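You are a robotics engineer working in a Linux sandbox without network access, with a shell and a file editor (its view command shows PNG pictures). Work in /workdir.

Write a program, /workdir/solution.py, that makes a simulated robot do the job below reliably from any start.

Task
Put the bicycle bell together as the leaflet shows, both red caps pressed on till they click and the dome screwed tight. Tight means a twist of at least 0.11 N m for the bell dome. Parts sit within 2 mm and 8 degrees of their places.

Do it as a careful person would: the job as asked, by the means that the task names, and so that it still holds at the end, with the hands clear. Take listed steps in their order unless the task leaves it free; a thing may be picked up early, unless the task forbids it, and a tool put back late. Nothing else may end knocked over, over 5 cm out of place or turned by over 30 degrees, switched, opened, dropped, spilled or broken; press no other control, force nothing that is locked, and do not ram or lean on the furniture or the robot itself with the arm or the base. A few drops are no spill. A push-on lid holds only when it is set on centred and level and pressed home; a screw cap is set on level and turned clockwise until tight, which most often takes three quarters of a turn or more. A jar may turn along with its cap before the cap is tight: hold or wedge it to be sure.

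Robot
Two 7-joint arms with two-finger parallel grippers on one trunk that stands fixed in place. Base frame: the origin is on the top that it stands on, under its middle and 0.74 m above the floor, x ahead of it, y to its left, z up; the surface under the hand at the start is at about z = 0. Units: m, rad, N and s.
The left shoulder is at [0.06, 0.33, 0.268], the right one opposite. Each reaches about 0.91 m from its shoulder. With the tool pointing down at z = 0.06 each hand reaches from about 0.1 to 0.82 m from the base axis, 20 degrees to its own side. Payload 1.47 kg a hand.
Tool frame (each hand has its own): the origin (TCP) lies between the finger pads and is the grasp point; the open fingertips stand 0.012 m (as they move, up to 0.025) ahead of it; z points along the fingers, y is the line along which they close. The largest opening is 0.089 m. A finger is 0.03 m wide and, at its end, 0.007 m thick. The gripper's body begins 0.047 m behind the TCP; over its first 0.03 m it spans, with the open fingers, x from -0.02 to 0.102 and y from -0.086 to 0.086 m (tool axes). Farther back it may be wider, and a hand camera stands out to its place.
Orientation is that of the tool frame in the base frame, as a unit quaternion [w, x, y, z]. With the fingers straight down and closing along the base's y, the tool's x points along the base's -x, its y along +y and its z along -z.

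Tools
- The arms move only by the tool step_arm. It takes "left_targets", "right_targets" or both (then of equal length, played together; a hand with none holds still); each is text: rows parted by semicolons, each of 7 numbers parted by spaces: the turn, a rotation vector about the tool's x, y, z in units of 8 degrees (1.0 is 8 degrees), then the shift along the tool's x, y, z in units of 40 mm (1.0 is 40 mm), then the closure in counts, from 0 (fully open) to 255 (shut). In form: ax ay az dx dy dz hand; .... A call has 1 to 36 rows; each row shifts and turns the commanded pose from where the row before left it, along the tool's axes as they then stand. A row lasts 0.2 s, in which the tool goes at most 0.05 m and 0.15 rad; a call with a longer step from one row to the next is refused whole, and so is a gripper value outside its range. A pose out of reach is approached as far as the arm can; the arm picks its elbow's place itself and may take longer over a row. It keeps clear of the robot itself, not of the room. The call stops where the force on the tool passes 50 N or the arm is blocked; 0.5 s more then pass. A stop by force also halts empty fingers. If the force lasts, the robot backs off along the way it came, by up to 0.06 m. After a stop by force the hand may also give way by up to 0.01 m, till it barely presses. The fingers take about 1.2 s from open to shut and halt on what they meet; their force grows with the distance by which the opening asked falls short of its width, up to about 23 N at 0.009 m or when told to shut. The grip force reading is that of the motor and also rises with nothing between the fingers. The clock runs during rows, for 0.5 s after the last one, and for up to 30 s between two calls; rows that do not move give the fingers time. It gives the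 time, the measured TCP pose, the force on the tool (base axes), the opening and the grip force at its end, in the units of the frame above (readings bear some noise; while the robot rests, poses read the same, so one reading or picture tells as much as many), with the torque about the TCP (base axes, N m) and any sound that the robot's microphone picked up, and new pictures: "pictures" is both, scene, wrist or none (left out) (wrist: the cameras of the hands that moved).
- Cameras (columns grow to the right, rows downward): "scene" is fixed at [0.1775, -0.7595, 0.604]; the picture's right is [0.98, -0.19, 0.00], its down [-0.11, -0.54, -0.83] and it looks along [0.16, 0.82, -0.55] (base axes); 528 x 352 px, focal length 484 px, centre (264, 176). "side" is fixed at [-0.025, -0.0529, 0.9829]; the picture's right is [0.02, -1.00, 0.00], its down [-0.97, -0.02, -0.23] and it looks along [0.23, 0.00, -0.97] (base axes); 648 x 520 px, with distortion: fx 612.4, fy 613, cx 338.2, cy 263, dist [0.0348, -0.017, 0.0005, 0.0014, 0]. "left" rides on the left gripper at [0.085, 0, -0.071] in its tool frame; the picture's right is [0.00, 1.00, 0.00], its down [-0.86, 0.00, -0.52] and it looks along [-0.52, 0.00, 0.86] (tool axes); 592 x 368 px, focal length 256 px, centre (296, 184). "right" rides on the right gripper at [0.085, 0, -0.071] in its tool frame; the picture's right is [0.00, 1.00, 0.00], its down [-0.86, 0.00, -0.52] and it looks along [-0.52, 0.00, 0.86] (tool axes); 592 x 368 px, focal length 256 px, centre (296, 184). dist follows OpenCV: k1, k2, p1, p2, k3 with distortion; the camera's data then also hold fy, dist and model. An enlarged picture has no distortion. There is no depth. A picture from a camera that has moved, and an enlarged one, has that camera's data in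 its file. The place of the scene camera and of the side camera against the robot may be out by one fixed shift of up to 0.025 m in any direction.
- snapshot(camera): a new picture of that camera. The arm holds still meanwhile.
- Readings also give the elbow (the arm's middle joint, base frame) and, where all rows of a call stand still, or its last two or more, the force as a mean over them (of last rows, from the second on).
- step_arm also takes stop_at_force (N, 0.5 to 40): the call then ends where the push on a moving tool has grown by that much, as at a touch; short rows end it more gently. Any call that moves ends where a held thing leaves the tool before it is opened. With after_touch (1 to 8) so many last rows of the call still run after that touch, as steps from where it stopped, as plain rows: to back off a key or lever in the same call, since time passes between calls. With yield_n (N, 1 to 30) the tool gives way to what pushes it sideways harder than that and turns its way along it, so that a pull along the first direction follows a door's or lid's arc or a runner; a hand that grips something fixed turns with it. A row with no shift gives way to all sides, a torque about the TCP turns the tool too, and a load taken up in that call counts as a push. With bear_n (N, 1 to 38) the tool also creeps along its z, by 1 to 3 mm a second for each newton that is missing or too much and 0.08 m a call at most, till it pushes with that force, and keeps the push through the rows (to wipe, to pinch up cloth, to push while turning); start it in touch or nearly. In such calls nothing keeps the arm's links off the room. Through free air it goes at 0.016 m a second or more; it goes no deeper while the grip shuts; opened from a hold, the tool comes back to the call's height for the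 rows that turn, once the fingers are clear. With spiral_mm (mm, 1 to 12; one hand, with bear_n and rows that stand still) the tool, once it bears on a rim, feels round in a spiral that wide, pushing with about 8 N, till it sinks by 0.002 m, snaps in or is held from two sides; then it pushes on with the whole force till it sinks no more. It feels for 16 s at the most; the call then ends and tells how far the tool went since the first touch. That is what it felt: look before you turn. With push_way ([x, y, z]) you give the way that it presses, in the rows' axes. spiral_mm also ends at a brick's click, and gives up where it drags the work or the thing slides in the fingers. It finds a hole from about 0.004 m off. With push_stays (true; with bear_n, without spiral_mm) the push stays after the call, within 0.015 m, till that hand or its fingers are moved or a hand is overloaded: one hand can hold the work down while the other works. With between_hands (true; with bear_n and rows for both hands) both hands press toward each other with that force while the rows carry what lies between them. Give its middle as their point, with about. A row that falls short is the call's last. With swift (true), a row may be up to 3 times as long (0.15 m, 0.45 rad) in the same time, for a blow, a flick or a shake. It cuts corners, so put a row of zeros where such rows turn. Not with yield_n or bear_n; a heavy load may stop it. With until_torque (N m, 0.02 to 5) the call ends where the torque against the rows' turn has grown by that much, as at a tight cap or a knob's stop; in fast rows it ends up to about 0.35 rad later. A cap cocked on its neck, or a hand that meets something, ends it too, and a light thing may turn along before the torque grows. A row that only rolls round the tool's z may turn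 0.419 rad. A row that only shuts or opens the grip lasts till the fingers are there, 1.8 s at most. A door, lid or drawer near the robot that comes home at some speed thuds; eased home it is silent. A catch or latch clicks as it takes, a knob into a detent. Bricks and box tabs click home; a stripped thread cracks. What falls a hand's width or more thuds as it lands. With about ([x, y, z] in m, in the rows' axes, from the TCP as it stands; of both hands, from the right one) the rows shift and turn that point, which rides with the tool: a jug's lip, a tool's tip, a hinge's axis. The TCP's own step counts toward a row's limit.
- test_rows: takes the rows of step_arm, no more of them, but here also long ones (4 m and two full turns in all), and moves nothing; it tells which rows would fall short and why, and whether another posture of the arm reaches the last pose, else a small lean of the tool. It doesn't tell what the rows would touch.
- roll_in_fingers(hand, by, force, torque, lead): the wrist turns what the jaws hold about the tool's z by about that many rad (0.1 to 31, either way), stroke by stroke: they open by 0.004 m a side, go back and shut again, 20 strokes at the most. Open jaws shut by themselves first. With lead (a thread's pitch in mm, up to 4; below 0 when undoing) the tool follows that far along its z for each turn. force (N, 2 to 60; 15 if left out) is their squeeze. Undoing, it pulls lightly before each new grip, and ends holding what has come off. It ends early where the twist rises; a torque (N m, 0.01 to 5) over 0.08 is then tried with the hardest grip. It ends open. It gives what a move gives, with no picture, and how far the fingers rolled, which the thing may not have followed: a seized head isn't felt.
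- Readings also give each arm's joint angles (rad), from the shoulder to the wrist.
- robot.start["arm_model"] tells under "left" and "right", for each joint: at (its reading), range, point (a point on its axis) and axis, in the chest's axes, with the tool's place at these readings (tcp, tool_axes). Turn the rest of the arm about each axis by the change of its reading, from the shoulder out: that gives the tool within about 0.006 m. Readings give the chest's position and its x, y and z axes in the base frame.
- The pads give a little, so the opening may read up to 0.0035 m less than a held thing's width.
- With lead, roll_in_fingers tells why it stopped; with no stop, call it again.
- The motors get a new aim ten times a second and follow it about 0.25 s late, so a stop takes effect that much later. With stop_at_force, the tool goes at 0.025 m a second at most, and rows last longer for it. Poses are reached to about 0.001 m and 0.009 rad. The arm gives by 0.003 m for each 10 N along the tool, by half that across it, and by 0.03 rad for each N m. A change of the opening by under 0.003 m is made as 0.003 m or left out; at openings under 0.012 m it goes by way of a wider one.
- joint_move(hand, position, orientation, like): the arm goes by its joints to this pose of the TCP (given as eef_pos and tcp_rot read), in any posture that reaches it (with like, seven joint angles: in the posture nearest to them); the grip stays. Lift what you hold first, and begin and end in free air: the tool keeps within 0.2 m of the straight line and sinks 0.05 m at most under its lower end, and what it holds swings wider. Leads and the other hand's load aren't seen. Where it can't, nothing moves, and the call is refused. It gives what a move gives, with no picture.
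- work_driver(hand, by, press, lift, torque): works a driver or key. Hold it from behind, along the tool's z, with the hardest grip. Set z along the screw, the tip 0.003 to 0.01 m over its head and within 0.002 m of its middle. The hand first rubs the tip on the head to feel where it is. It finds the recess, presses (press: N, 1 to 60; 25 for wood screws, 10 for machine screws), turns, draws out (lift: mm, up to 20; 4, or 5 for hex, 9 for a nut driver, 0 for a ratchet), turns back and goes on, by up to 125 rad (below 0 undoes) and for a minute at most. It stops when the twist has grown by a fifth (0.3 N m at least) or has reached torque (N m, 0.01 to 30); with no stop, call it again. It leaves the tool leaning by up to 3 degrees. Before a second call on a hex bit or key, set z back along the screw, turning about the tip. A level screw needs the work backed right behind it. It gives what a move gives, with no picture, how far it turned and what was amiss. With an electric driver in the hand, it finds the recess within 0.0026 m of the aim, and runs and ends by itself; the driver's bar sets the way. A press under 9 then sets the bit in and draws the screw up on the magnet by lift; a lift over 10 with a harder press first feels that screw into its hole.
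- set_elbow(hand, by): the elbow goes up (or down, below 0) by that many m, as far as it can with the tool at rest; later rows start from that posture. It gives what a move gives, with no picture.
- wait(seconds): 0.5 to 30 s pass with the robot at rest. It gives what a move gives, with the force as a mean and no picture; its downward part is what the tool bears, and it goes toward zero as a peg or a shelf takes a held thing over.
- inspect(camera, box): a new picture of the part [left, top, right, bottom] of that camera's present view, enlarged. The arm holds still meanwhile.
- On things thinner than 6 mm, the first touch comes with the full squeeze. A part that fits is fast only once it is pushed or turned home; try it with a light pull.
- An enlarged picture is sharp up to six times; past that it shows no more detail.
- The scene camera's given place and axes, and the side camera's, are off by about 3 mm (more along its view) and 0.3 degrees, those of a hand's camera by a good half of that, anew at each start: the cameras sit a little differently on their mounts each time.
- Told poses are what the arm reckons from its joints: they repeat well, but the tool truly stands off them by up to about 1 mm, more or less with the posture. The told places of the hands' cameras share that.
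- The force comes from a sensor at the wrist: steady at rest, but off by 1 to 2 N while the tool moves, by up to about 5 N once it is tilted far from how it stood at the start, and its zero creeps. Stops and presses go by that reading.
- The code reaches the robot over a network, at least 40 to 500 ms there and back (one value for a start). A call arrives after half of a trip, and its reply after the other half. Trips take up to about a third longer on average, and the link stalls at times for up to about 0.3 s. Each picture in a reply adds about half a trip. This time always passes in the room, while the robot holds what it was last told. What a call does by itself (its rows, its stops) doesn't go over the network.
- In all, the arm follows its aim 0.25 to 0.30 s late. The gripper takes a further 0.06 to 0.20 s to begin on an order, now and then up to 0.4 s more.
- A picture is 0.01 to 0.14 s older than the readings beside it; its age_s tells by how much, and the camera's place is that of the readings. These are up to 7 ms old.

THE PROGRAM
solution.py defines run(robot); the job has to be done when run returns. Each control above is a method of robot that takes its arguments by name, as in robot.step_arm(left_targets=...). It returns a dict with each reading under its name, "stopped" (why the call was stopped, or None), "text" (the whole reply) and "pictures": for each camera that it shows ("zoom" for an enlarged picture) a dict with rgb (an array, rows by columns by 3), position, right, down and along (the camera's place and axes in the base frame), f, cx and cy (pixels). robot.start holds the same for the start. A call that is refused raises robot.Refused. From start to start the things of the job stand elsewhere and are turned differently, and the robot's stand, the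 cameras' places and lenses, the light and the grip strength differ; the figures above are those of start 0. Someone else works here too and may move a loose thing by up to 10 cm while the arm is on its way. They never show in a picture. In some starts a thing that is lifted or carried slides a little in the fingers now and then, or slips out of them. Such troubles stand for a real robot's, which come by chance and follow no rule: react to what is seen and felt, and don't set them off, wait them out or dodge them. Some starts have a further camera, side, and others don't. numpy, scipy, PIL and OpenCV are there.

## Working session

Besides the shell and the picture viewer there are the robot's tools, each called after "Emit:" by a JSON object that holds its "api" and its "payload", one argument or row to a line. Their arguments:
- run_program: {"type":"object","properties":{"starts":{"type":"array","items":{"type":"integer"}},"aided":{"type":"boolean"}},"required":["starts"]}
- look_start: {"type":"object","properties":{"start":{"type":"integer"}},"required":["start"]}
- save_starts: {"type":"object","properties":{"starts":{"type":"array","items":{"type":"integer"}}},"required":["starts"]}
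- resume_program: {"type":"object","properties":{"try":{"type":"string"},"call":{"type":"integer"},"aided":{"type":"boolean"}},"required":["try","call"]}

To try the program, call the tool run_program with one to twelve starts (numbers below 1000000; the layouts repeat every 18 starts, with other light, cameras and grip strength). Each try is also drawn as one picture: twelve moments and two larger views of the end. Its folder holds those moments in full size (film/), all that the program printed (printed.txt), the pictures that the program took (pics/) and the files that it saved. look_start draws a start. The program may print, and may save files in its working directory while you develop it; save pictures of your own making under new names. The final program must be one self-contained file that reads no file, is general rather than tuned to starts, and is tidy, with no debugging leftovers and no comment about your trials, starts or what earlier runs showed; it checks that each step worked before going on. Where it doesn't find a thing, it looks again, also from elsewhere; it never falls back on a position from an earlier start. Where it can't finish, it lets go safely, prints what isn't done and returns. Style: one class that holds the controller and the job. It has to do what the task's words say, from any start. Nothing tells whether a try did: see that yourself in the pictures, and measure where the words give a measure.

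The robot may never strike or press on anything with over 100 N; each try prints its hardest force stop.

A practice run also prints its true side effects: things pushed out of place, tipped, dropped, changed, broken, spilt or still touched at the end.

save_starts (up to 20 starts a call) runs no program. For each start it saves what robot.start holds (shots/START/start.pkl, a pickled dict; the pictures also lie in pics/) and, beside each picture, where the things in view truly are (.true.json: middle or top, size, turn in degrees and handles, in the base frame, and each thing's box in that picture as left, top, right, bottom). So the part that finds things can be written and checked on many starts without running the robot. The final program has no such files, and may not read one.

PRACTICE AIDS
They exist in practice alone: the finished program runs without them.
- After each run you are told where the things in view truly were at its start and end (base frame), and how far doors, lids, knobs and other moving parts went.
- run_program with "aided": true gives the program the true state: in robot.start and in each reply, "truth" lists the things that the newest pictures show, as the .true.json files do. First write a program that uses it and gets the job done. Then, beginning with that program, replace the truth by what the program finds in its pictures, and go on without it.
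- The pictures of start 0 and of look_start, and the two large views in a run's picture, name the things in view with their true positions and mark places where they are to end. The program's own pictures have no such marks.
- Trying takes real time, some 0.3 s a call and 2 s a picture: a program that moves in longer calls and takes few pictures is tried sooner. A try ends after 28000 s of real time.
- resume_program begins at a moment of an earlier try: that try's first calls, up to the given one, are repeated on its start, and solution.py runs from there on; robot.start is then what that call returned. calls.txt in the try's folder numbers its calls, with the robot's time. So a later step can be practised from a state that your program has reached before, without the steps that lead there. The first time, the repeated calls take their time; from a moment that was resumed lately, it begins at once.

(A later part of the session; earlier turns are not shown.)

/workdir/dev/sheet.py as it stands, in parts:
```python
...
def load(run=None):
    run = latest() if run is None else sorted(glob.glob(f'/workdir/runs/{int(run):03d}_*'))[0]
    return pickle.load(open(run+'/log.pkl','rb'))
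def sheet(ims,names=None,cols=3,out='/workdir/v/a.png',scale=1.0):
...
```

View /workdir/v/a.png

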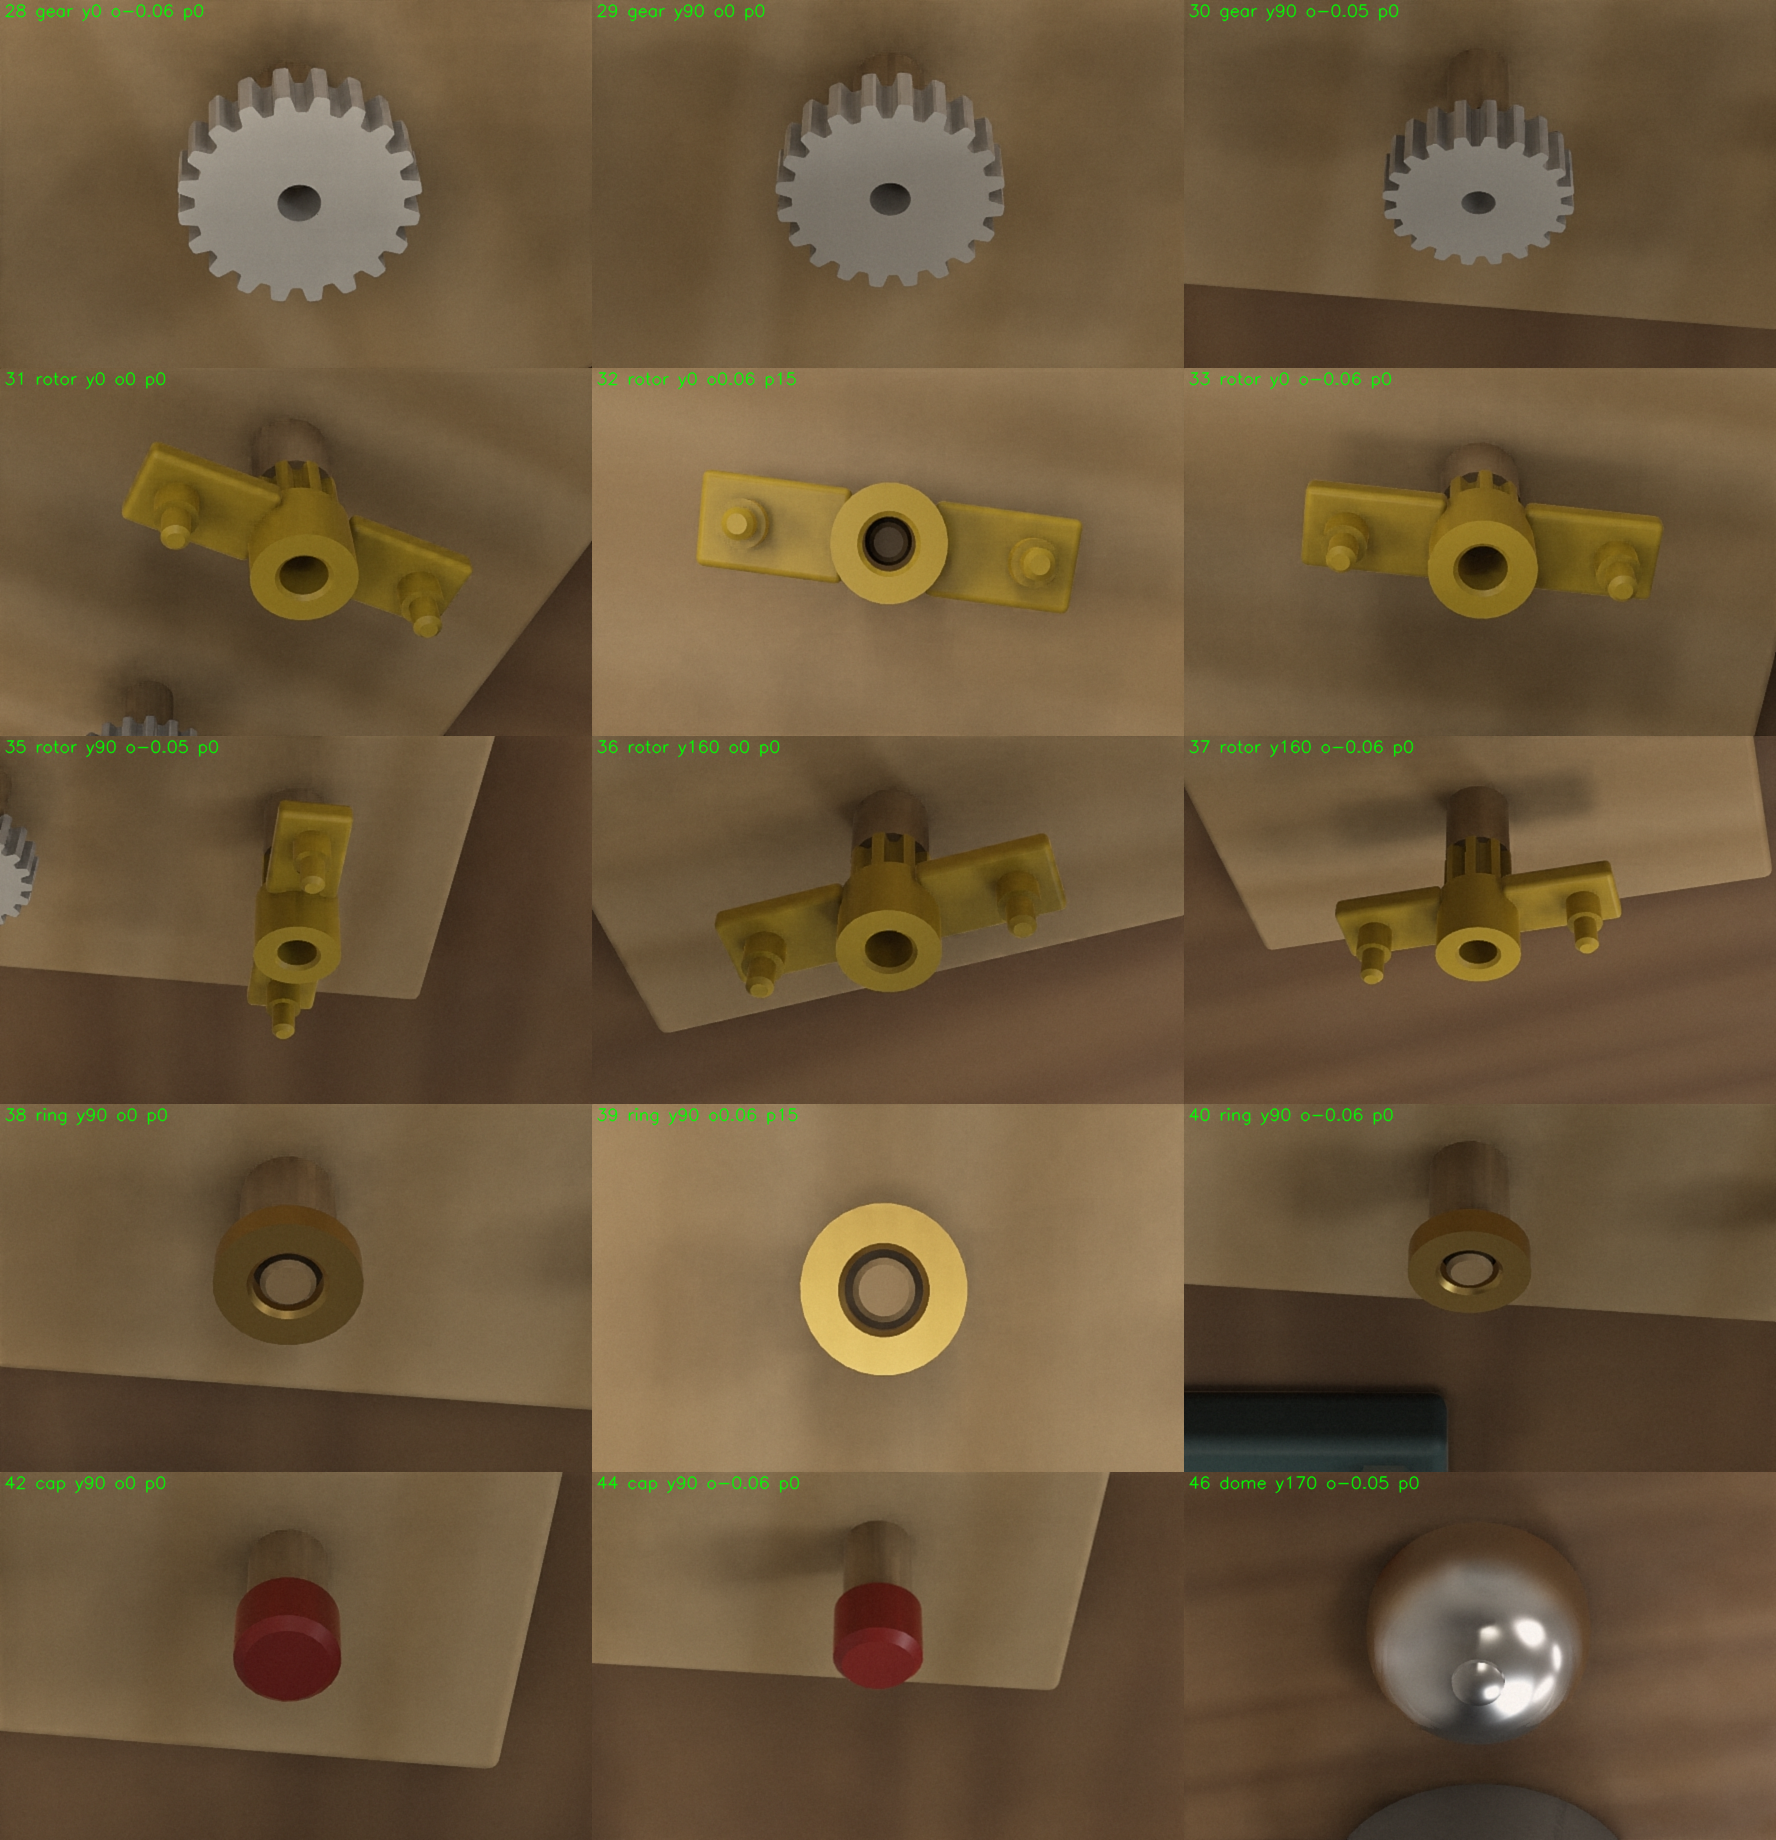

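```bash
cd /workdir/dev; cat > clicks.py <<'EOF'
from sheet import *;from tri import *
from scipy.optimize import least_squares
np.set_printoptions(precision=2,suppress=True,linewidth=200)
L=load(6)
def tri(obs):
    A=np.zeros((3,3));b=np.zeros(3)
    for i,u,v in obs:
        d=ray(L[i],u,v);d/=np.linalg.norm(d);M=np.eye(3)-np.outer(d,d);A+=M;b+=M@L[i]['position']
    return np.linalg.solve(A,b)*1e3
def O(i,u,v,first=0): 
    k=i-first
    return (i,u-592*(k%3),v-368*(k//3))
print('post',tri([O(0,287,286),O(1,876,199),O(2,1472,300),O(3,303,657),O(6,290,1007),O(8,1495,1013),O(9,307,1397),O(10,879,1277)]))
print('lpin',tri([O(0,273,101),O(1,863,55),O(3,181,567),O(6,413,915),O(8,1505,1024),O(10,1012,1263)]))
print('gpin',tri([O(0,202,208),O(1,787,193),O(6,290,854),O(8,1579,931),O(9,377,1303),O(10,881,1179)]))
for n,o in dict(b1=[O(11,169,120,11),O(12,761,130,11),O(15,942,407,11)],b2=[O(11,417,120,11),O(12,1004,128,11),O(13,1450,39,11),O(17,1528,1031-0,11) if 0 else O(14,417,487,11)],b3=[O(12,768,236,11),O(15,827,407,11),O(16,1605,480,11)],b4=[O(13,1563,61,11),O(16,1358,485,11)],
  p1=[O(11,381,182,11),O(12,977,141,11),O(13,1459,132,11)],p2=[O(11,432,182,11),O(12,1025,141,11),O(13,1464,82,11)],p3=[O(11,422,258,11),O(12,1019,230,11),O(13,1558,94,11)]).items(): print(n,tri(o))
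EOF
python3 clicks.py
```

```text
post [235.2  -59.91  99.48]
lpin [215.49 -61.88  79.11]
gpin [235.53 -73.61  79.65]
b1 [ 212.66 -112.73   14.3 ]
b2 [211.94  -8.01  12.67]
b3 [ 258.2  -112.1    13.82]
b4 [257.71  -6.88  13.66]
p1 [220.12 -28.44  61.23]
p2 [219.68 -11.58  62.57]
p3 [250.42 -10.88  61.73]
```

```bash
cd /workdir/dev; cat > geo.py <<'EOF'
import numpy as np, cv2
from scipy.spatial.transform import Rotation as Rot
from scipy.optimize import least_squares
def project(p, X):
    d = np.asarray(X,float) - p['position']
    z = d @ p['along']
    return np.stack([p['cx'] + p['f']*(d@p['right'])/z, p['cy'] + p['f']*(d@p['down'])/z], -1)
# prims in mm: ('round',x,y,r0,r1,z0,z1,flags) flags: t top, b bottom, s sides ; ('circle',x,y,r,z) ; ('block',poly,z0,z1,flags); ('line',a,b)
def planes(pr):
    if pr[0]=='round':
        _,x,y,r0,r1,z0,z1,_=pr
        a=np.linspace(0,2*np.pi,24,endpoint=False);k=(r0-r1)/(z1-z0)
        n=np.stack([np.cos(a),np.sin(a),np.full(24,k)],1)
        d=n@[x,y,z0]+r0*0.99
    elif pr[0]=='block':
        _,poly,z0,z1,_=pr;poly=np.array(poly,float)
        e=np.roll(poly,-1,0)-poly
        n=np.stack([e[:,1],-e[:,0],0*e[:,0]],1);n/=np.linalg.norm(n,axis=1)[:,None]
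        d=(n[:,:2]*poly).sum(1)
    else: return None
    return np.vstack([n,[[0,0,1],[0,0,-1]]]),np.r_[d,z1,-z0]
def seg(a,b,n):
    a=np.array(a,float);b=np.array(b,float);t=(np.arange(n)+.5)/n
    return a+t[:,None]*(b-a),np.tile((b-a)/np.linalg.norm(b-a),(n,1))
def circ(x,y,r,z,n=48):
    a=(np.arange(n)+.5)*2*np.pi/n
    return np.stack([x+r*np.cos(a),y+r*np.sin(a),np.full(n,z)],1),np.stack([-np.sin(a),np.cos(a),0*a],1)
def edges(prims,eye):
    out=[]
    for pr in prims:
        if pr[0]=='circle': out.append(circ(*pr[1:]))
        elif pr[0]=='line': out.append(seg(pr[1],pr[2],10))
        elif pr[0]=='round':
            _,x,y,r0,r1,z0,z1,fl=pr
            n=96 if 'L' in fl else 24 if 'S' in fl else 48
            if 't' in fl: out.append(circ(x,y,r1,z1,n))
            if 'b' in fl: out.append(circ(x,y,r0,z0,n))
            if 's' in fl:
                v=eye-[x,y,z0];D=np.hypot(v[0],v[1]);c=np.clip((r0-(r0-r1)/(z1-z0)*v[2])/D,-1,1)
                for sg in(1,-1):
                    a=np.arctan2(v[1],v[0])+sg*np.arccos(c);u=np.array([np.cos(a),np.sin(a)])
                    out.append(seg([*( [x,y]+r0*u),z0],[*([x,y]+r1*u),z1],8))
        else:
            _,poly,z0,z1,fl=pr
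            for i in range(len(poly)):
                a,b=poly[i],poly[(i+1)%len(poly)]
                m=4 if 'S' in fl else 12
                if 't' in fl: out.append(seg([*a,z1],[*b,z1],m))
                if 'b' in fl: out.append(seg([*a,z0],[*b,z0],m))
                if 's' in fl: out.append(seg([*a,z0],[*a,z1],m))
    return np.vstack([o[0] for o in out]),np.vstack([o[1] for o in out])
def visible(prims,P,eye,eps=0.06):
    vis=np.ones(len(P),bool);D=eye-P
    for pr in prims:
        pl=planes(pr)
        if pl is None: continue
        n,d=pl
        num=d-eps-P@n.T;den=D@n.T
        with np.errstate(all='ignore'): t=num/den
        lo=np.where(den<0,t,0).max(1).clip(0);hi=np.where(den>0,t,1).min(1)
        vis&=~(lo<hi)
    return vis
def prep(rgb,s=1.0):
    return cv2.GaussianBlur(np.sqrt(rgb.astype(np.float32)+4),(0,0),s)
def match(im,uv,nv,L):
    k=np.arange(-L-1,L+1.01,0.5)
    xy=(uv[:,None,:]+k[None,:,None]*nv[:,None,:]-0.5).astype(np.float32)
    tv=np.stack([-nv[:,1],nv[:,0]],1)[:,None,:].astype(np.float32)
    pr=sum(cv2.remap(im,*np.moveaxis(xy+o*tv,2,0),cv2.INTER_LINEAR,borderMode=cv2.BORDER_REPLICATE) for o in(-1.5,0,1.5))/3
    g=np.linalg.norm(pr[:,2:]-pr[:,:-2],axis=2);k=k[1:-1]
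    pk=(g[:,1:-1]>=g[:,:-2])&(g[:,1:-1]>=g[:,2:])
    sc=np.minimum(g[:,1:-1],0.5)*pk*np.exp(-0.5*(k[1:-1]/(0.6*L))**2)
    j=sc.argmax(1)+1;i=np.arange(len(j))
    a,b,c=g[i,j-1],g[i,j],g[i,j+1]
    off=k[j]+0.25*(a-c)/np.minimum(a-2*b+c,-1e-6)
    return off,np.where(sc.max(1)>0,b,0)
def fixcam(d,h,cal):
    """cal: translation (mm, tool axes), rotvec (deg, tool axes), focal scale"""
    R=d[h+'_R'];Q=Rot.from_rotvec(R@np.radians(cal[3:6])).as_matrix()
    return dict(position=d['position']*1e3+R@cal[:3],right=Q@d['right'],down=Q@d['down'],along=Q@d['along'],f=d['f']*(1+cal[6]/100),cx=d['cx'],cy=d['cy'])
def bundle(views,model,par,free,Ls=(8,5,3,2.5,2.5),pose_of=None,sig=None,verbose=True):
    """views: list of (pic, function par->(cam,R,t)); par dict"""
    ims=[prep(v[0]['rgb']) for v in views]
    par=dict(par);par0=dict(par);sig=sig or {}
    def pts(v,par):
        cam,R,t=v[1](par);pr=(v[2] if len(v)>2 else model)(par);eye=R.T@(cam['position']-t)
        P,T=edges(pr,eye);return cam,R,t,pr,eye,P,T
    for L in Ls:
        obs=[]
        for v,im in zip(views,ims):
            cam,R,t,pr,eye,P,T=pts(v,par)
            uv=project(cam,P@R.T+t);tv=project(cam,(P+.1*T)@R.T+t)-uv
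            nv=np.stack([-tv[:,1],tv[:,0]],1);nv/=np.linalg.norm(nv,axis=1)[:,None]+1e-9
            H,W=im.shape[:2]
            ok=visible(pr,P,eye)&(uv>3).all(1)&(uv<[W-3,H-3]).all(1)
            off,g=match(im,uv,nv,L);ok2=ok&(g>0.12)
            obs.append((ok2,(uv+off[:,None]*nv)[ok2],nv[ok2],np.sqrt(np.minimum(g[ok2],.5)/.5)))
        def res(x):
            q=dict(par);q.update(zip(free,x));r=[]
            for v,(ok,m,nv,w) in zip(views,obs):
                cam,R,t,pr,eye,P,T=pts(v,q)
                r.append(w*((project(cam,P[ok]@R.T+t)-m)*nv).sum(1))
            r.append([0.7*(q[k]-par0[k])/sig[k] for k in free if k in sig])
            return np.concatenate(r)
        s=least_squares(res,[par[k] for k in free],loss='cauchy',f_scale=max(0.6,L/4),x_scale=1.0,max_nfev=8)
        par.update(zip(free,s.x))
        if verbose: print('L',L,'n',len(s.fun),'mad',np.median(np.abs(s.fun)).round(3))
    outs=[]
    for v in views:
        cam,R,t,pr,eye,P,T=pts(v,par)
        uv=project(cam,P@R.T+t)[visible(pr,P,eye)]
        im=v[0]['rgb'].copy()
        for u in uv:
            if np.abs(u).max()<2000: cv2.circle(im,tuple(int(round((c-.5)*16)) for c in u),10,(0,255,0),-1,cv2.LINE_AA,4)
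        outs.append(im)
    return par,outs
def Rz(a): return Rot.from_rotvec([0,0,np.radians(a)]).as_matrix()
def rect(x0,x1,y0,y1): return [(x0,y0),(x1,y0),(x1,y1),(x0,y1)]
EOF
cat > m_stand.py <<'EOF'
from geo import *;from sheet import *
L=load(6)
def model(p):
    return [('round',0,0,p['R'],p['R'],p['zb'],p['zf'],'bL'),('circle',0,0,p['R'],p['zr'],96),('circle',0,0,p['Ri'],p['zr'],96),
     ('round',0,0,p['rp'],p['rp'],p['zc'],p['zp']-p['cp'],'s'),('round',0,0,p['rp'],p['rpt'],p['zp']-p['cp'],p['zp'],'tS'),('round',0,0,p['rc'],p['rc'],p['zf'],p['zc'],'tsbS'),
     ('round',p['lx'],p['ly'],p['rl'],p['rl'],p['zf'],p['zl']-.8,'sbS'),('round',p['lx'],p['ly'],p['rl'],p['rlt'],p['zl']-.8,p['zl'],'tS'),
     ('round',p['gx'],p['gy'],p['rg'],p['rg'],p['zf'],p['zg']-.7,'sbS'),('round',p['gx'],p['gy'],p['rg'],p['rgt'],p['zg']-.7,p['zg'],'tS'),
     ('block',rect(-p['px'],p['px'],p['py0'],p['py1']),10,p['pz'],'t'),('block',rect(-p['bx'],p['bx'],-p['by'],p['by']),0,p['bz'],'t'),
     ('block',rect(-8,8,-45,32),40,58,''),
     ]+[('block',[(sx*p['hx']+p['hr']*np.cos(np.radians(a+p['ha'])),sy*p['hy']+p['hr']*np.sin(np.radians(a+p['ha']))) for a in range(0,360,60)],10,p['hz'],'tS') for sx in(1,-1) for sy in(1,-1)]
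par=dict(R=26.5,Ri=25,zb=68,zf=70,zr=73.5,rp=2.5,rpt=1.7,zc=72.5,zp=99.5,cp=1,rc=3.7,lx=-19.7,ly=-1.8,rl=2,rlt=1.2,zl=79,gx=0,gy=-13.6,rg=1.5,rgt=.8,zg=79.6,px=16,py0=32,py1=48,pz=62,bx=30,by=60,bz=10,hx=23,hy=52.5,hr=6,ha=0,hz=14,X=235.2,Y=-60,Z=0,A=0.3)
cal=['c%d'%i for i in range(7)]
par.update({k:0 for k in cal})
idx=list(range(0,18))
def view(i):
    return (L[i],lambda p:(fixcam(L[i],'left',np.array([p[k] for k in cal])+[p.get(f'u{i}',0),p.get(f'v{i}',0),p.get(f'w{i}',0),0,0,0,0]),Rz(p['A']),np.array([p['X'],p['Y'],p['Z']])))
V=[view(i) for i in idx]
par,o=bundle(V,model,par,['X','Y','Z','A','R','zr']+cal[:3],Ls=(10,7,5),sig=dict(Z=.1))
print({k:round(v,2) for k,v in par.items()})
per=[f'{a}{i}' for i in idx for a in 'uvw'];par.update({k:0 for k in per})
free=[k for k in par if k not in('Z','cp','ha','c6')]
par,o=bundle(V,model,par,free,Ls=(6,4,2.5),sig={k:.3 for k in per})
print({k:round(float(v),2) for k,v in par.items()})
pickle.dump(par,open('stand.pkl','wb'))
sheet(o[:6]+o[11:17])
EOF
time python3 m_stand.py
```

```text
L 10 n 8707 mad 1.882
L 7 n 8565 mad 1.392
L 5 n 8275 mad 1.122
{'R': np.float64(26.91), 'Ri': 25, 'zb': 68, 'zf': 70, 'zr': np.float64(72.61), 'rp': 2.5, 'rpt': 1.7, 'zc': 72.5, 'zp': 99.5, 'cp': 1, 'rc': 3.7, 'lx': -19.7, 'ly': -1.8, 'rl': 2, 'rlt': 1.2, 'zl': 79, 'gx': 0, 'gy': -13.6, 'rg': 1.5, 'rgt': 0.8, 'zg': 79.6, 'px': 16, 'py0': 32, 'py1': 48, 'pz': 62, 'bx': 30, 'by': 60, 'bz': 10, 'hx': 23, 'hy': 52.5, 'hr': 6, 'ha': 0, 'hz': 14, 'X': np.float64(235.13), 'Y': np.float64(-59.76), 'Z': np.float64(-2.78), 'A': np.float64(-0.16), 'c0': np.float64(-1.04), 'c1': np.float64(0.82), 'c2': np.float64(4.26), 'c3': 0, 'c4': 0, 'c5': 0, 'c6': 0}
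L 6 n 8542 mad 0.685
L 4 n 8101 mad 0.506
L 2.5 n 7716 mad 0.411
{'R': 27.1, 'Ri': 25.49, 'zb': 69.0, 'zf': 71.14, 'zr': 73.8, 'rp': 2.44, 'rpt': 1.58, 'zc': 74.04, 'zp': 100.8, 'cp': 1.0, 'rc': 3.92, 'lx': -19.69, 'ly': -1.95, 'rl': 1.92, 'rlt': 1.17, 'zl': 80.09, 'gx': 0.04, 'gy': -13.79, 'rg': 1.52, 'rgt': 0.76, 'zg': 80.64, 'px': 15.61, 'py0': 32.4, 'py1': 49.04, 'pz': 64.08, 'bx': 31.19, 'by': 60.7, 'bz': 9.38, 'hx': 22.64, 'hy': 52.17, 'hr': 5.88, 'ha': 0.0, 'hz': 14.55, 'X': 235.14, 'Y': -59.75, 'Z': -2.78, 'A': 0.01, 'c0': -0.56, 'c1': 0.36, 'c2': 2.38, 'c3': -0.1, 'c4': 0.02, 'c5': -0.24, 'c6': 0.0, 'u0': 0.24, 'v0': 0.08, 'w0': 0.25, 'u1': -0.05, 'v1': 0.05, 'w1': 0.42, 'u2': -0.14, 'v2': 0.13, 'w2': -0.15, 'u3': -0.02, 'v3': 0.14, 'w3': 0.05, 'u4': 0.21, 'v4': 0.42, 'w4': -0.28, 'u5': -0.13, 'v5': -0.11, 'w5': -0.2, 'u6': -0.11, 'v6': -0.14, 'w6': -0.07, 'u7': -0.12, 'v7': 0.21, 'w7': 0.15, 'u8': -0.07, 'v8': 0.1, 'w8': 0.22, 'u9': -0.07, 'v9': -0.17, 'w9': 0.11, 'u10': 0.02, 'v10': -0.13, 'w10': 0.23, 'u11': 0.08, 'v11': -0.25, 'w11': 0.04, 'u12': -0.21, 'v12': 0.01, 'w12': 0.28, 'u13': 0.14, 'v13': -0.12, 'w13': -0.16, 'u14': 0.15, 'v14': -0.09, 'w14': -0.36, 'u15': 0.42, 'v15': 0.1, 'w15': -0.06, 'u16': -0.1, 'v16': 0.17, 'w16': -0.09, 'u17': 0.18, 'v17': -0.31, 'w17': -0.44}
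real	0m49.031s
user	0m53.209s
sys	0m0.214s
```

View /workdir/v/a.png

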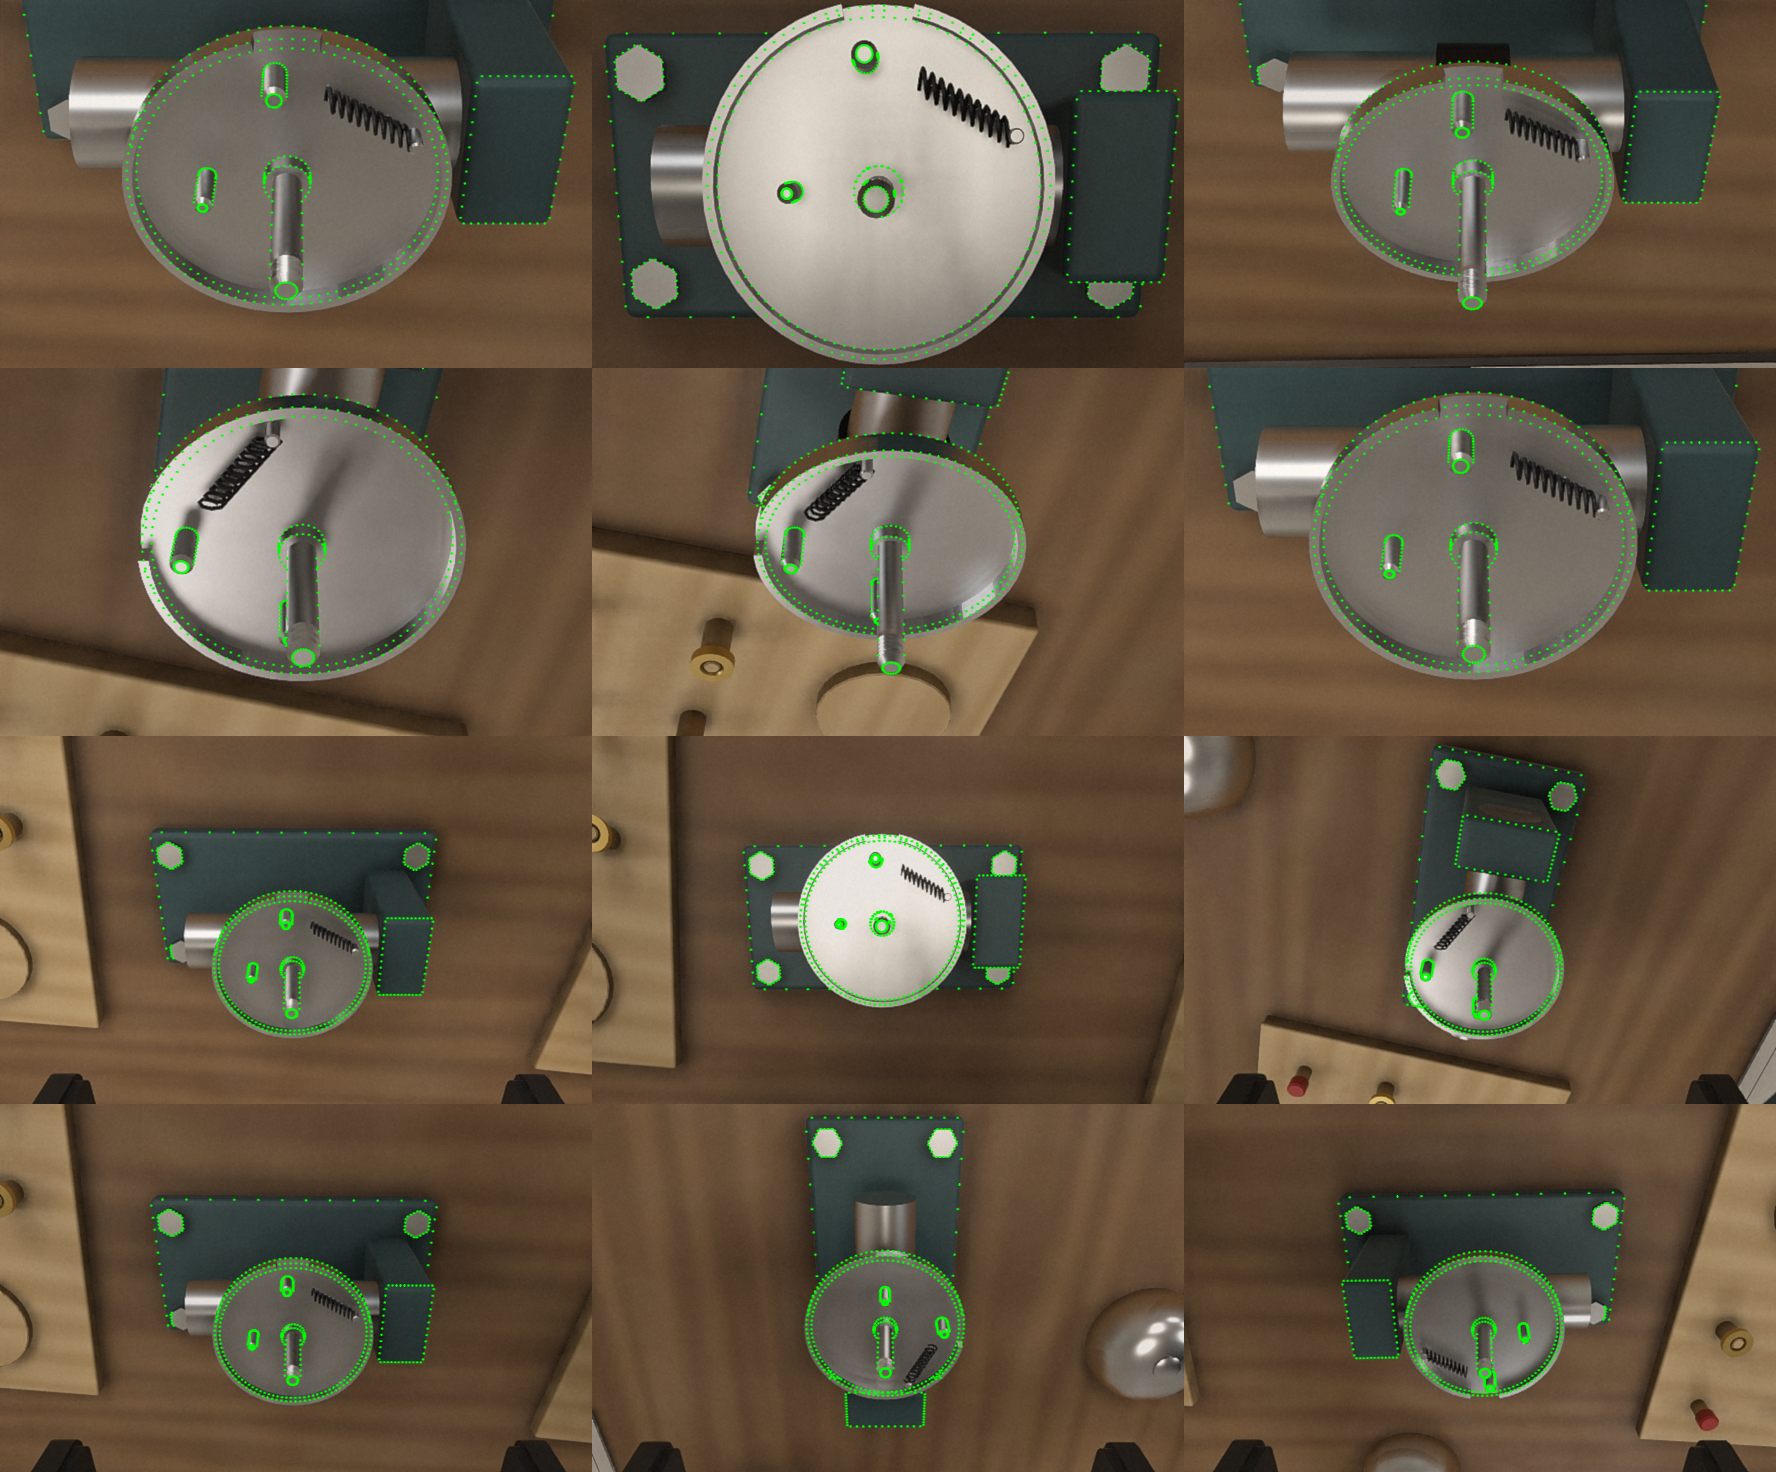

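```bash
cd /workdir/dev; python3 - <<'EOF'
import re
s=open('m_stand.py').read()
a=s.index("par,o=bundle(V,model,par,['X'");b=s.index("per=[")
s=s[:a]+"par=pickle.load(open('stand.pkl','rb'));par.update(zr=75.9,zb=69.3,R=27.1,Ri=25.5,zf=71.3)\n"+s[b:]
s=s.replace(";par.update({k:0 for k in per})",";par.update({k:0 for k in per})").replace("Ls=(6,4,2.5)","Ls=(4,3,2,2)").replace("open('stand.pkl','wb')","open('stand2.pkl','wb')").replace("sheet(o[:6]+o[11:17])","sheet([o[0],o[4],o[7],o[9]],cols=2,scale=1.5)")
s=s.replace("('round',0,0,p['R'],p['R'],p['zb'],p['zf'],'bL'),","('round',0,0,p['R'],p['R'],p['zb'],p['zf'],'bL'),('block',rect(-29,-24,-6,6),71,77,''),")
open('m_stand.py','w').write(s)
EOF
time python3 m_stand.py | tr ',' '\n' | grep -v "'[uvw][0-9]" | tr '\n' ','
```

```text
L 4 n 8031 mad 0.29,L 3 n 8338 mad 0.213,L 2 n 8204 mad 0.202,L 2 n 8190 mad 0.201,{'R': 27.96, 'Ri': 26.22, 'zb': 72.48, 'zf': 73.41, 'zr': 77.38, 'rp': 2.49, 'rpt': 1.6, 'zc': 76.38, 'zp': 103.33, 'cp': 1.0, 'rc': 4.03, 'lx': -19.92, 'ly': -1.98, 'rl': 1.96, 'rlt': 1.19, 'zl': 82.39, 'gx': 0.01, 'gy': -13.93, 'rg': 1.55, 'rgt': 0.77, 'zg': 82.97, 'px': 15.79, 'py0': 32.83, 'py1': 49.59, 'pz': 66.07, 'bx': 31.61, 'by': 61.44, 'bz': 10.42, 'hx': 22.91, 'hy': 52.78, 'hr': 5.94, 'ha': 0.0, 'hz': 15.64, 'X': 235.17, 'Y': -59.75, 'Z': -2.78, 'A': 0.06, 'c0': 0.32, 'c1': 0.28, 'c2': -1.29, 'c3': -0.1, 'c4': 0.07, 'c5': -0.29, 'c6': 0.0,
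real	0m48.864s
user	0m53.133s
sys	0m0.343s
```

View /workdir/v/a.png

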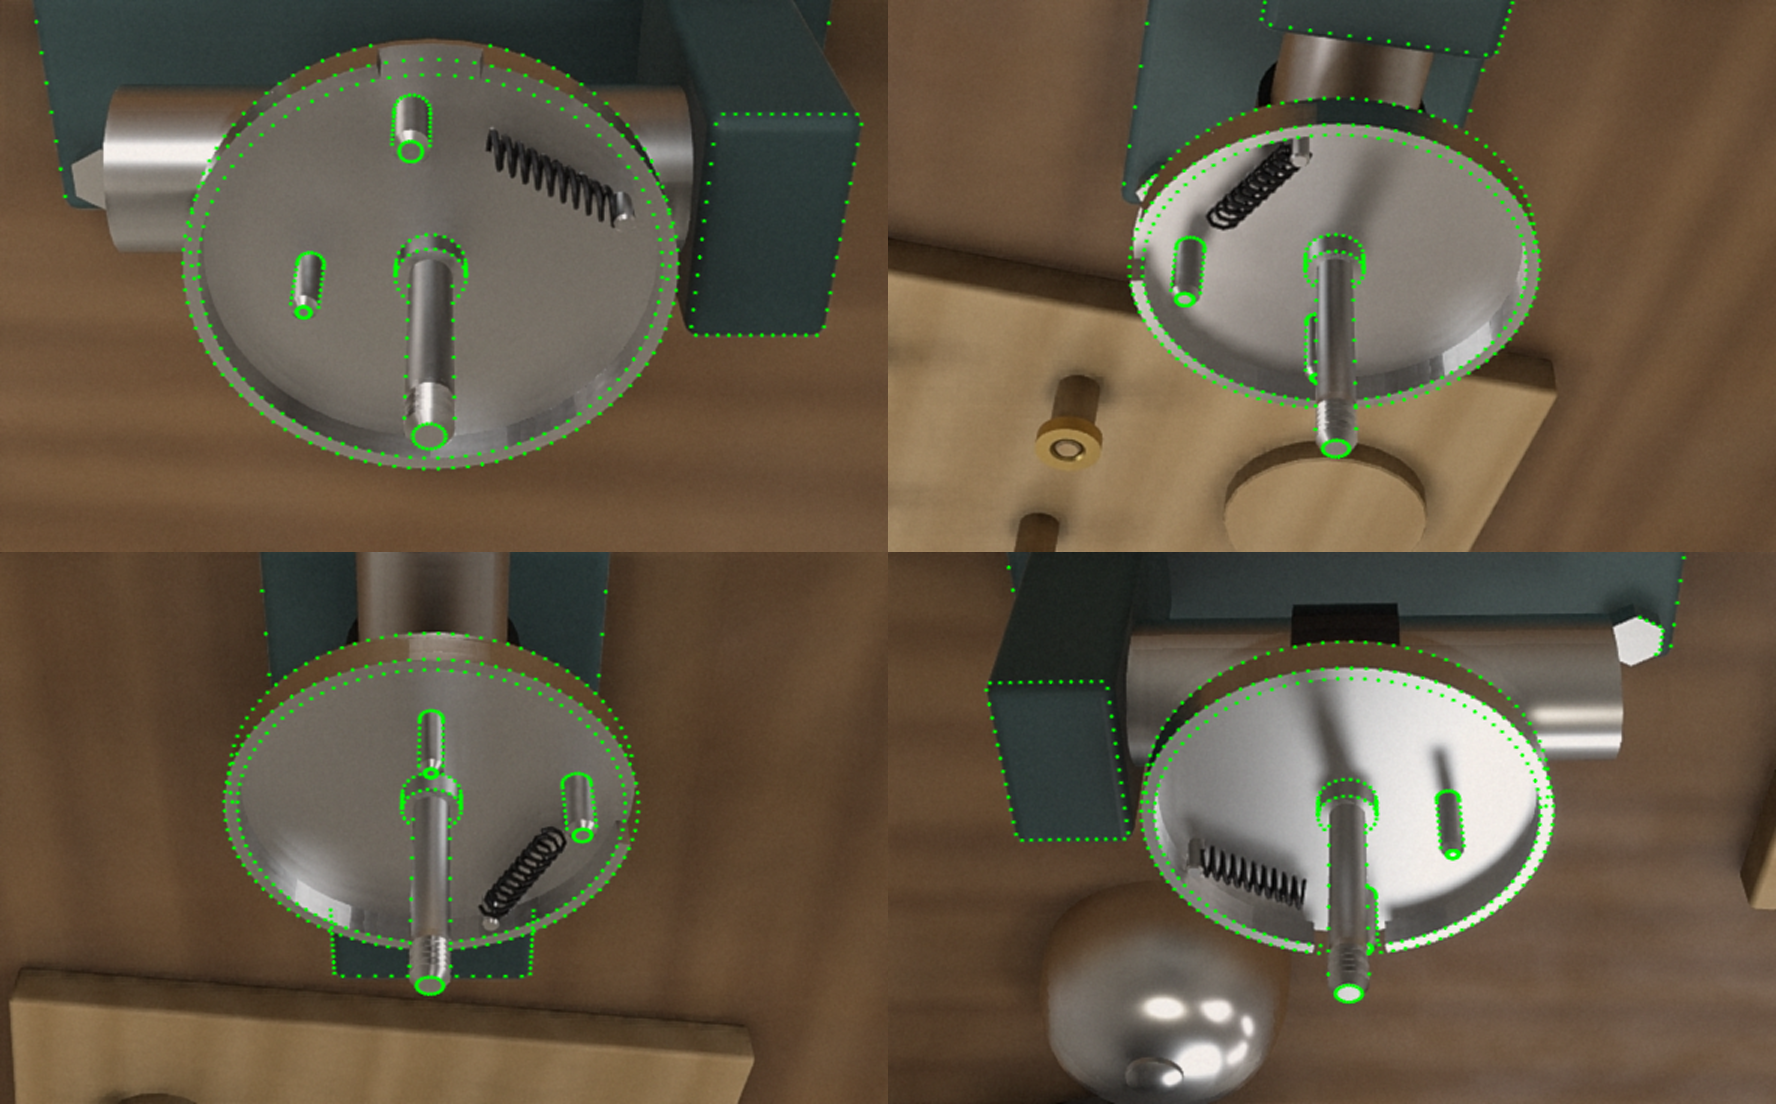

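```bash
cd /workdir/dev; cat > m_parts.py <<'EOF'
from geo import *;from sheet import *;from tri import ray
import sys
L=load(6)
st=pickle.load(open('stand2.pkl','rb'));cal=np.array([st['c%d'%i] for i in range(7)])
def run(idx,model,par,first,fixed,Ls=(8,5,3,2,2),L0=(20,14,10)):
    def view(i):
        return (L[i],lambda p:(fixcam(L[i],'left',cal+[p.get(f'u{i}',0),p.get(f'v{i}',0),p.get(f'w{i}',0),0,0,0,0]),Rz(p['A']),np.array([p['X'],p['Y'],p['Z']])))
    V=[view(i) for i in idx]
    par,o=bundle(V,model,par,first,Ls=L0,verbose=False)
    per=[f'{a}{i}' for i in idx for a in 'uvw'];par.update({k:0 for k in per})
    par,o=bundle(V,model,par,[k for k in par if k not in fixed],Ls=Ls,sig={**{k:1.5 for k in par},**{k:.15 for k in per}})
    print({k:round(float(v),2) for k,v in par.items() if k not in per})
    return o
def tri(obs):
    A=np.zeros((3,3));b=np.zeros(3)
    for i,u,v in obs:
        c=fixcam(L[i],'left',cal)
        d=ray(c,u,v);d/=np.linalg.norm(d);M=np.eye(3)-np.outer(d,d);A+=M;b+=M@c['position']
    return np.linalg.solve(A,b).round(2)
def O(i,u,v): return (i,u%592,v%368)
if __name__=='__main__':
    print('hub',tri([O(18,880,933),O(22,1460,1300),O(23,269,1645),O(24,862,1648),O(25,1449,1659)]))
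    print('pad A',tri([O(22,1555,1385),O(23,342,1805),O(24,921,1774),O(25,1592,1760)]),'pad B',tri([O(22,1590,1325),O(23,214,1807),O(24,818,1774),O(25,1498,1814)]))
    print('tooth1',tri([O(22,1410,1195),O(23,300,1493),O(24,884,1541),O(25,1396,1523)]),'tooth4',tri([O(22,1348,1228),O(23,379,1522),O(24,949,1557),O(25,1477,1513)]))
    print('gear',tri([O(28,299,203),O(29,890,199),O(30,1478,202)]))
    print('rotor',tri([O(31,304,575),O(32,889,543),O(33,1483,567),O(35,297,953),O(36,889,949),O(37,1478,952)]))
    print('peg',tri([O(31,175,539),O(32,736,523),O(33,1339,561),O(35,313,885),O(36,1023,927),O(37,1587,946)]))
    print('peg2',tri([O(31,427,629),O(32,1039,564),O(33,1621,591),O(35,283,1031),O(36,760,990),O(37,1372,976)]))
    print('ring',tri([O(38,288,1284),O(39,884,1290),O(40,1469,1272)]))
    print('cap',tri([O(42,287,1665),O(44,878,1665)]))
EOF
python3 m_parts.py
```

```text
hub [302.73 124.62  25.08]
pad A [290.37 119.98  40.65] pad B [280.83 139.53  24.57]
tooth1 [312.09 117.58  11.53] tooth4 [317.08 106.05  27.88]
gear [238.98 132.23  27.14]
rotor [191.18 138.09  34.09]
peg [189.38 122.62  35.7 ]
peg2 [193.16 153.3   35.79]
ring [ 200.68 -178.86   23.03]
cap [ 155.  -173.8   24.1]
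```

```bash
cd /workdir/dev; cat > t.py <<'EOF'
from m_parts import *
print('hub',tri([O(22,1460,1300),O(23,269,1645),O(24,862,1648),O(25,1449,1659)]))
print('A',tri([O(23,342,1805),O(24,921,1774),O(25,1592,1760)]),tri([O(23,214,1807),O(24,818,1774),O(25,1498,1814)]))
print('t',tri([O(23,300,1493),O(24,884,1541),O(25,1396,1523)]),tri([O(23,379,1522),O(24,949,1557),O(25,1477,1513)]))
def gear(p):
    pr=[('circle',0,0,p['rh'],p['h'])]
    for k in range(20):
        R=Rz(18*k)[:2,:2]
        pr.append(('block',[R@v for v in [(p['r0'],-p['w0']),(p['r1'],-p['w1']),(p['r1'],p['w1']),(p['r0'],p['w0'])]],p['zb'],p['h'],'tbS'))
    pr.append(('round',0,0,p['r0']+.1,p['r0']+.1,p['zb']-.1,p['h']+.1,''))
    return pr
o=run([28,29,30],gear,dict(rh=1.6,h=0,zb=-4,r0=7.6,r1=9,w0=.85,w1=.45,X=239,Y=132.2,Z=27.2,A=2),['X','Y','Z','A'],['h'],L0=(6,4))
def rotor(p):
    pr=[('round',0,0,p['R'],p['R'],p['zb'],0,'tbs'),('circle',0,0,p['ri'],0),('round',0,0,p['rq'],p['rq'],p['zq'],p['zb'],'s'),
      ('block',rect(-p['w'],p['w'],-p['l'],p['l']),p['za0'],p['za1'],'tb')]
    for s in(1,-1):
        pr+=[('round',0,s*p['d'],p['r1'],p['r1'],p['za1'],p['z1'],'tsS'),('round',0,s*p['d'],p['r2'],p['r2'],p['z1'],p['z2']-.6,'s'),('round',0,s*p['d'],p['r2'],p['r3'],p['z2']-.6,p['z2'],'tS')]
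    return pr
o+=run([31,32,33,35,36,37],rotor,dict(R=5.75,zb=-8,ri=3,rq=4,zq=-15,w=4.5,l=20,za0=-7,za1=-5,d=15.5,r1=2.3,z1=-2,r2=1.5,z2=1.7,r3=1,X=191.2,Y=138.1,Z=34.1,A=-7),['X','Y','Z','A'],[],L0=(6,4))
def ring(p): return [('round',0,0,p['R'],p['R'],p['zb'],0,'tbs'),('circle',0,0,p['ri'],0)]
o+=run([38,39,40,41],ring,dict(R=6.5,zb=-3,ri=3.5,X=200.7,Y=-178.9,Z=23,A=0),['X','Y','Z'],['A'],L0=(8,5),Ls=(5,3,2))
def cap(p): return [('round',0,0,p['R'],p['R'],p['zb'],p['zc'],'bs'),('round',0,0,p['R'],p['rt'],p['zc'],0,'tb')]
o+=run([42,43,44,45],cap,dict(R=4.2,zb=-7,zc=-1,rt=3.4,X=155,Y=-173.8,Z=25,A=0),['X','Y','Z'],['A'],L0=(12,8,5),Ls=(5,3,2))
sheet([o[i] for i in (0,2,3,4,6,7,9,10,11,13,14,15)])
EOF
python3 t.py
```

```text
hub [302.82 124.53  25.15]
A [282.44 122.67  33.02] [284.16 138.47  30.07]
t [319.07 114.74  21.35] [311.26 107.76  20.08]
L 8 n 600 mad 0.533
L 5 n 165 mad 0.67
L 3 n 198 mad 0.686
L 2 n 206 mad 0.515
L 2 n 197 mad 0.55
{'rh': 1.6, 'h': 0.0, 'zb': -2.58, 'r0': 10.37, 'r1': 9.0, 'w0': 1.38, 'w1': 0.45, 'X': 238.85, 'Y': 132.84, 'Z': 25.44, 'A': 1.27}
L 8 n 1983 mad 0.657
L 5 n 1976 mad 0.368
L 3 n 1993 mad 0.212
L 2 n 2044 mad 0.208
L 2 n 2048 mad 0.202
{'R': 6.01, 'zb': -9.05, 'ri': 3.24, 'rq': 3.93, 'zq': -15.0, 'w': 4.95, 'l': 20.43, 'za0': -6.58, 'za1': -6.58, 'd': 15.48, 'r1': 2.52, 'z1': -2.51, 'r2': 1.6, 'z2': 1.5, 'r3': 1.01, 'X': 191.24, 'Y': 138.1, 'Z': 34.66, 'A': -6.93}
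L 5 n 423 mad 0.657
L 3 n 438 mad 0.589
L 2 n 403 mad 0.459
{'R': 6.82, 'zb': -2.98, 'ri': 3.5, 'X': 200.62, 'Y': -178.99, 'Z': 23.09, 'A': 0.0}
L 5 n 359 mad 0.673
L 3 n 430 mad 0.283
L 2 n 443 mad 0.181
{'R': 4.0, 'zb': -6.44, 'zc': 0.0, 'rt': 4.0, 'X': 154.91, 'Y': -174.52, 'Z': 25.19, 'A': 0.0}
```

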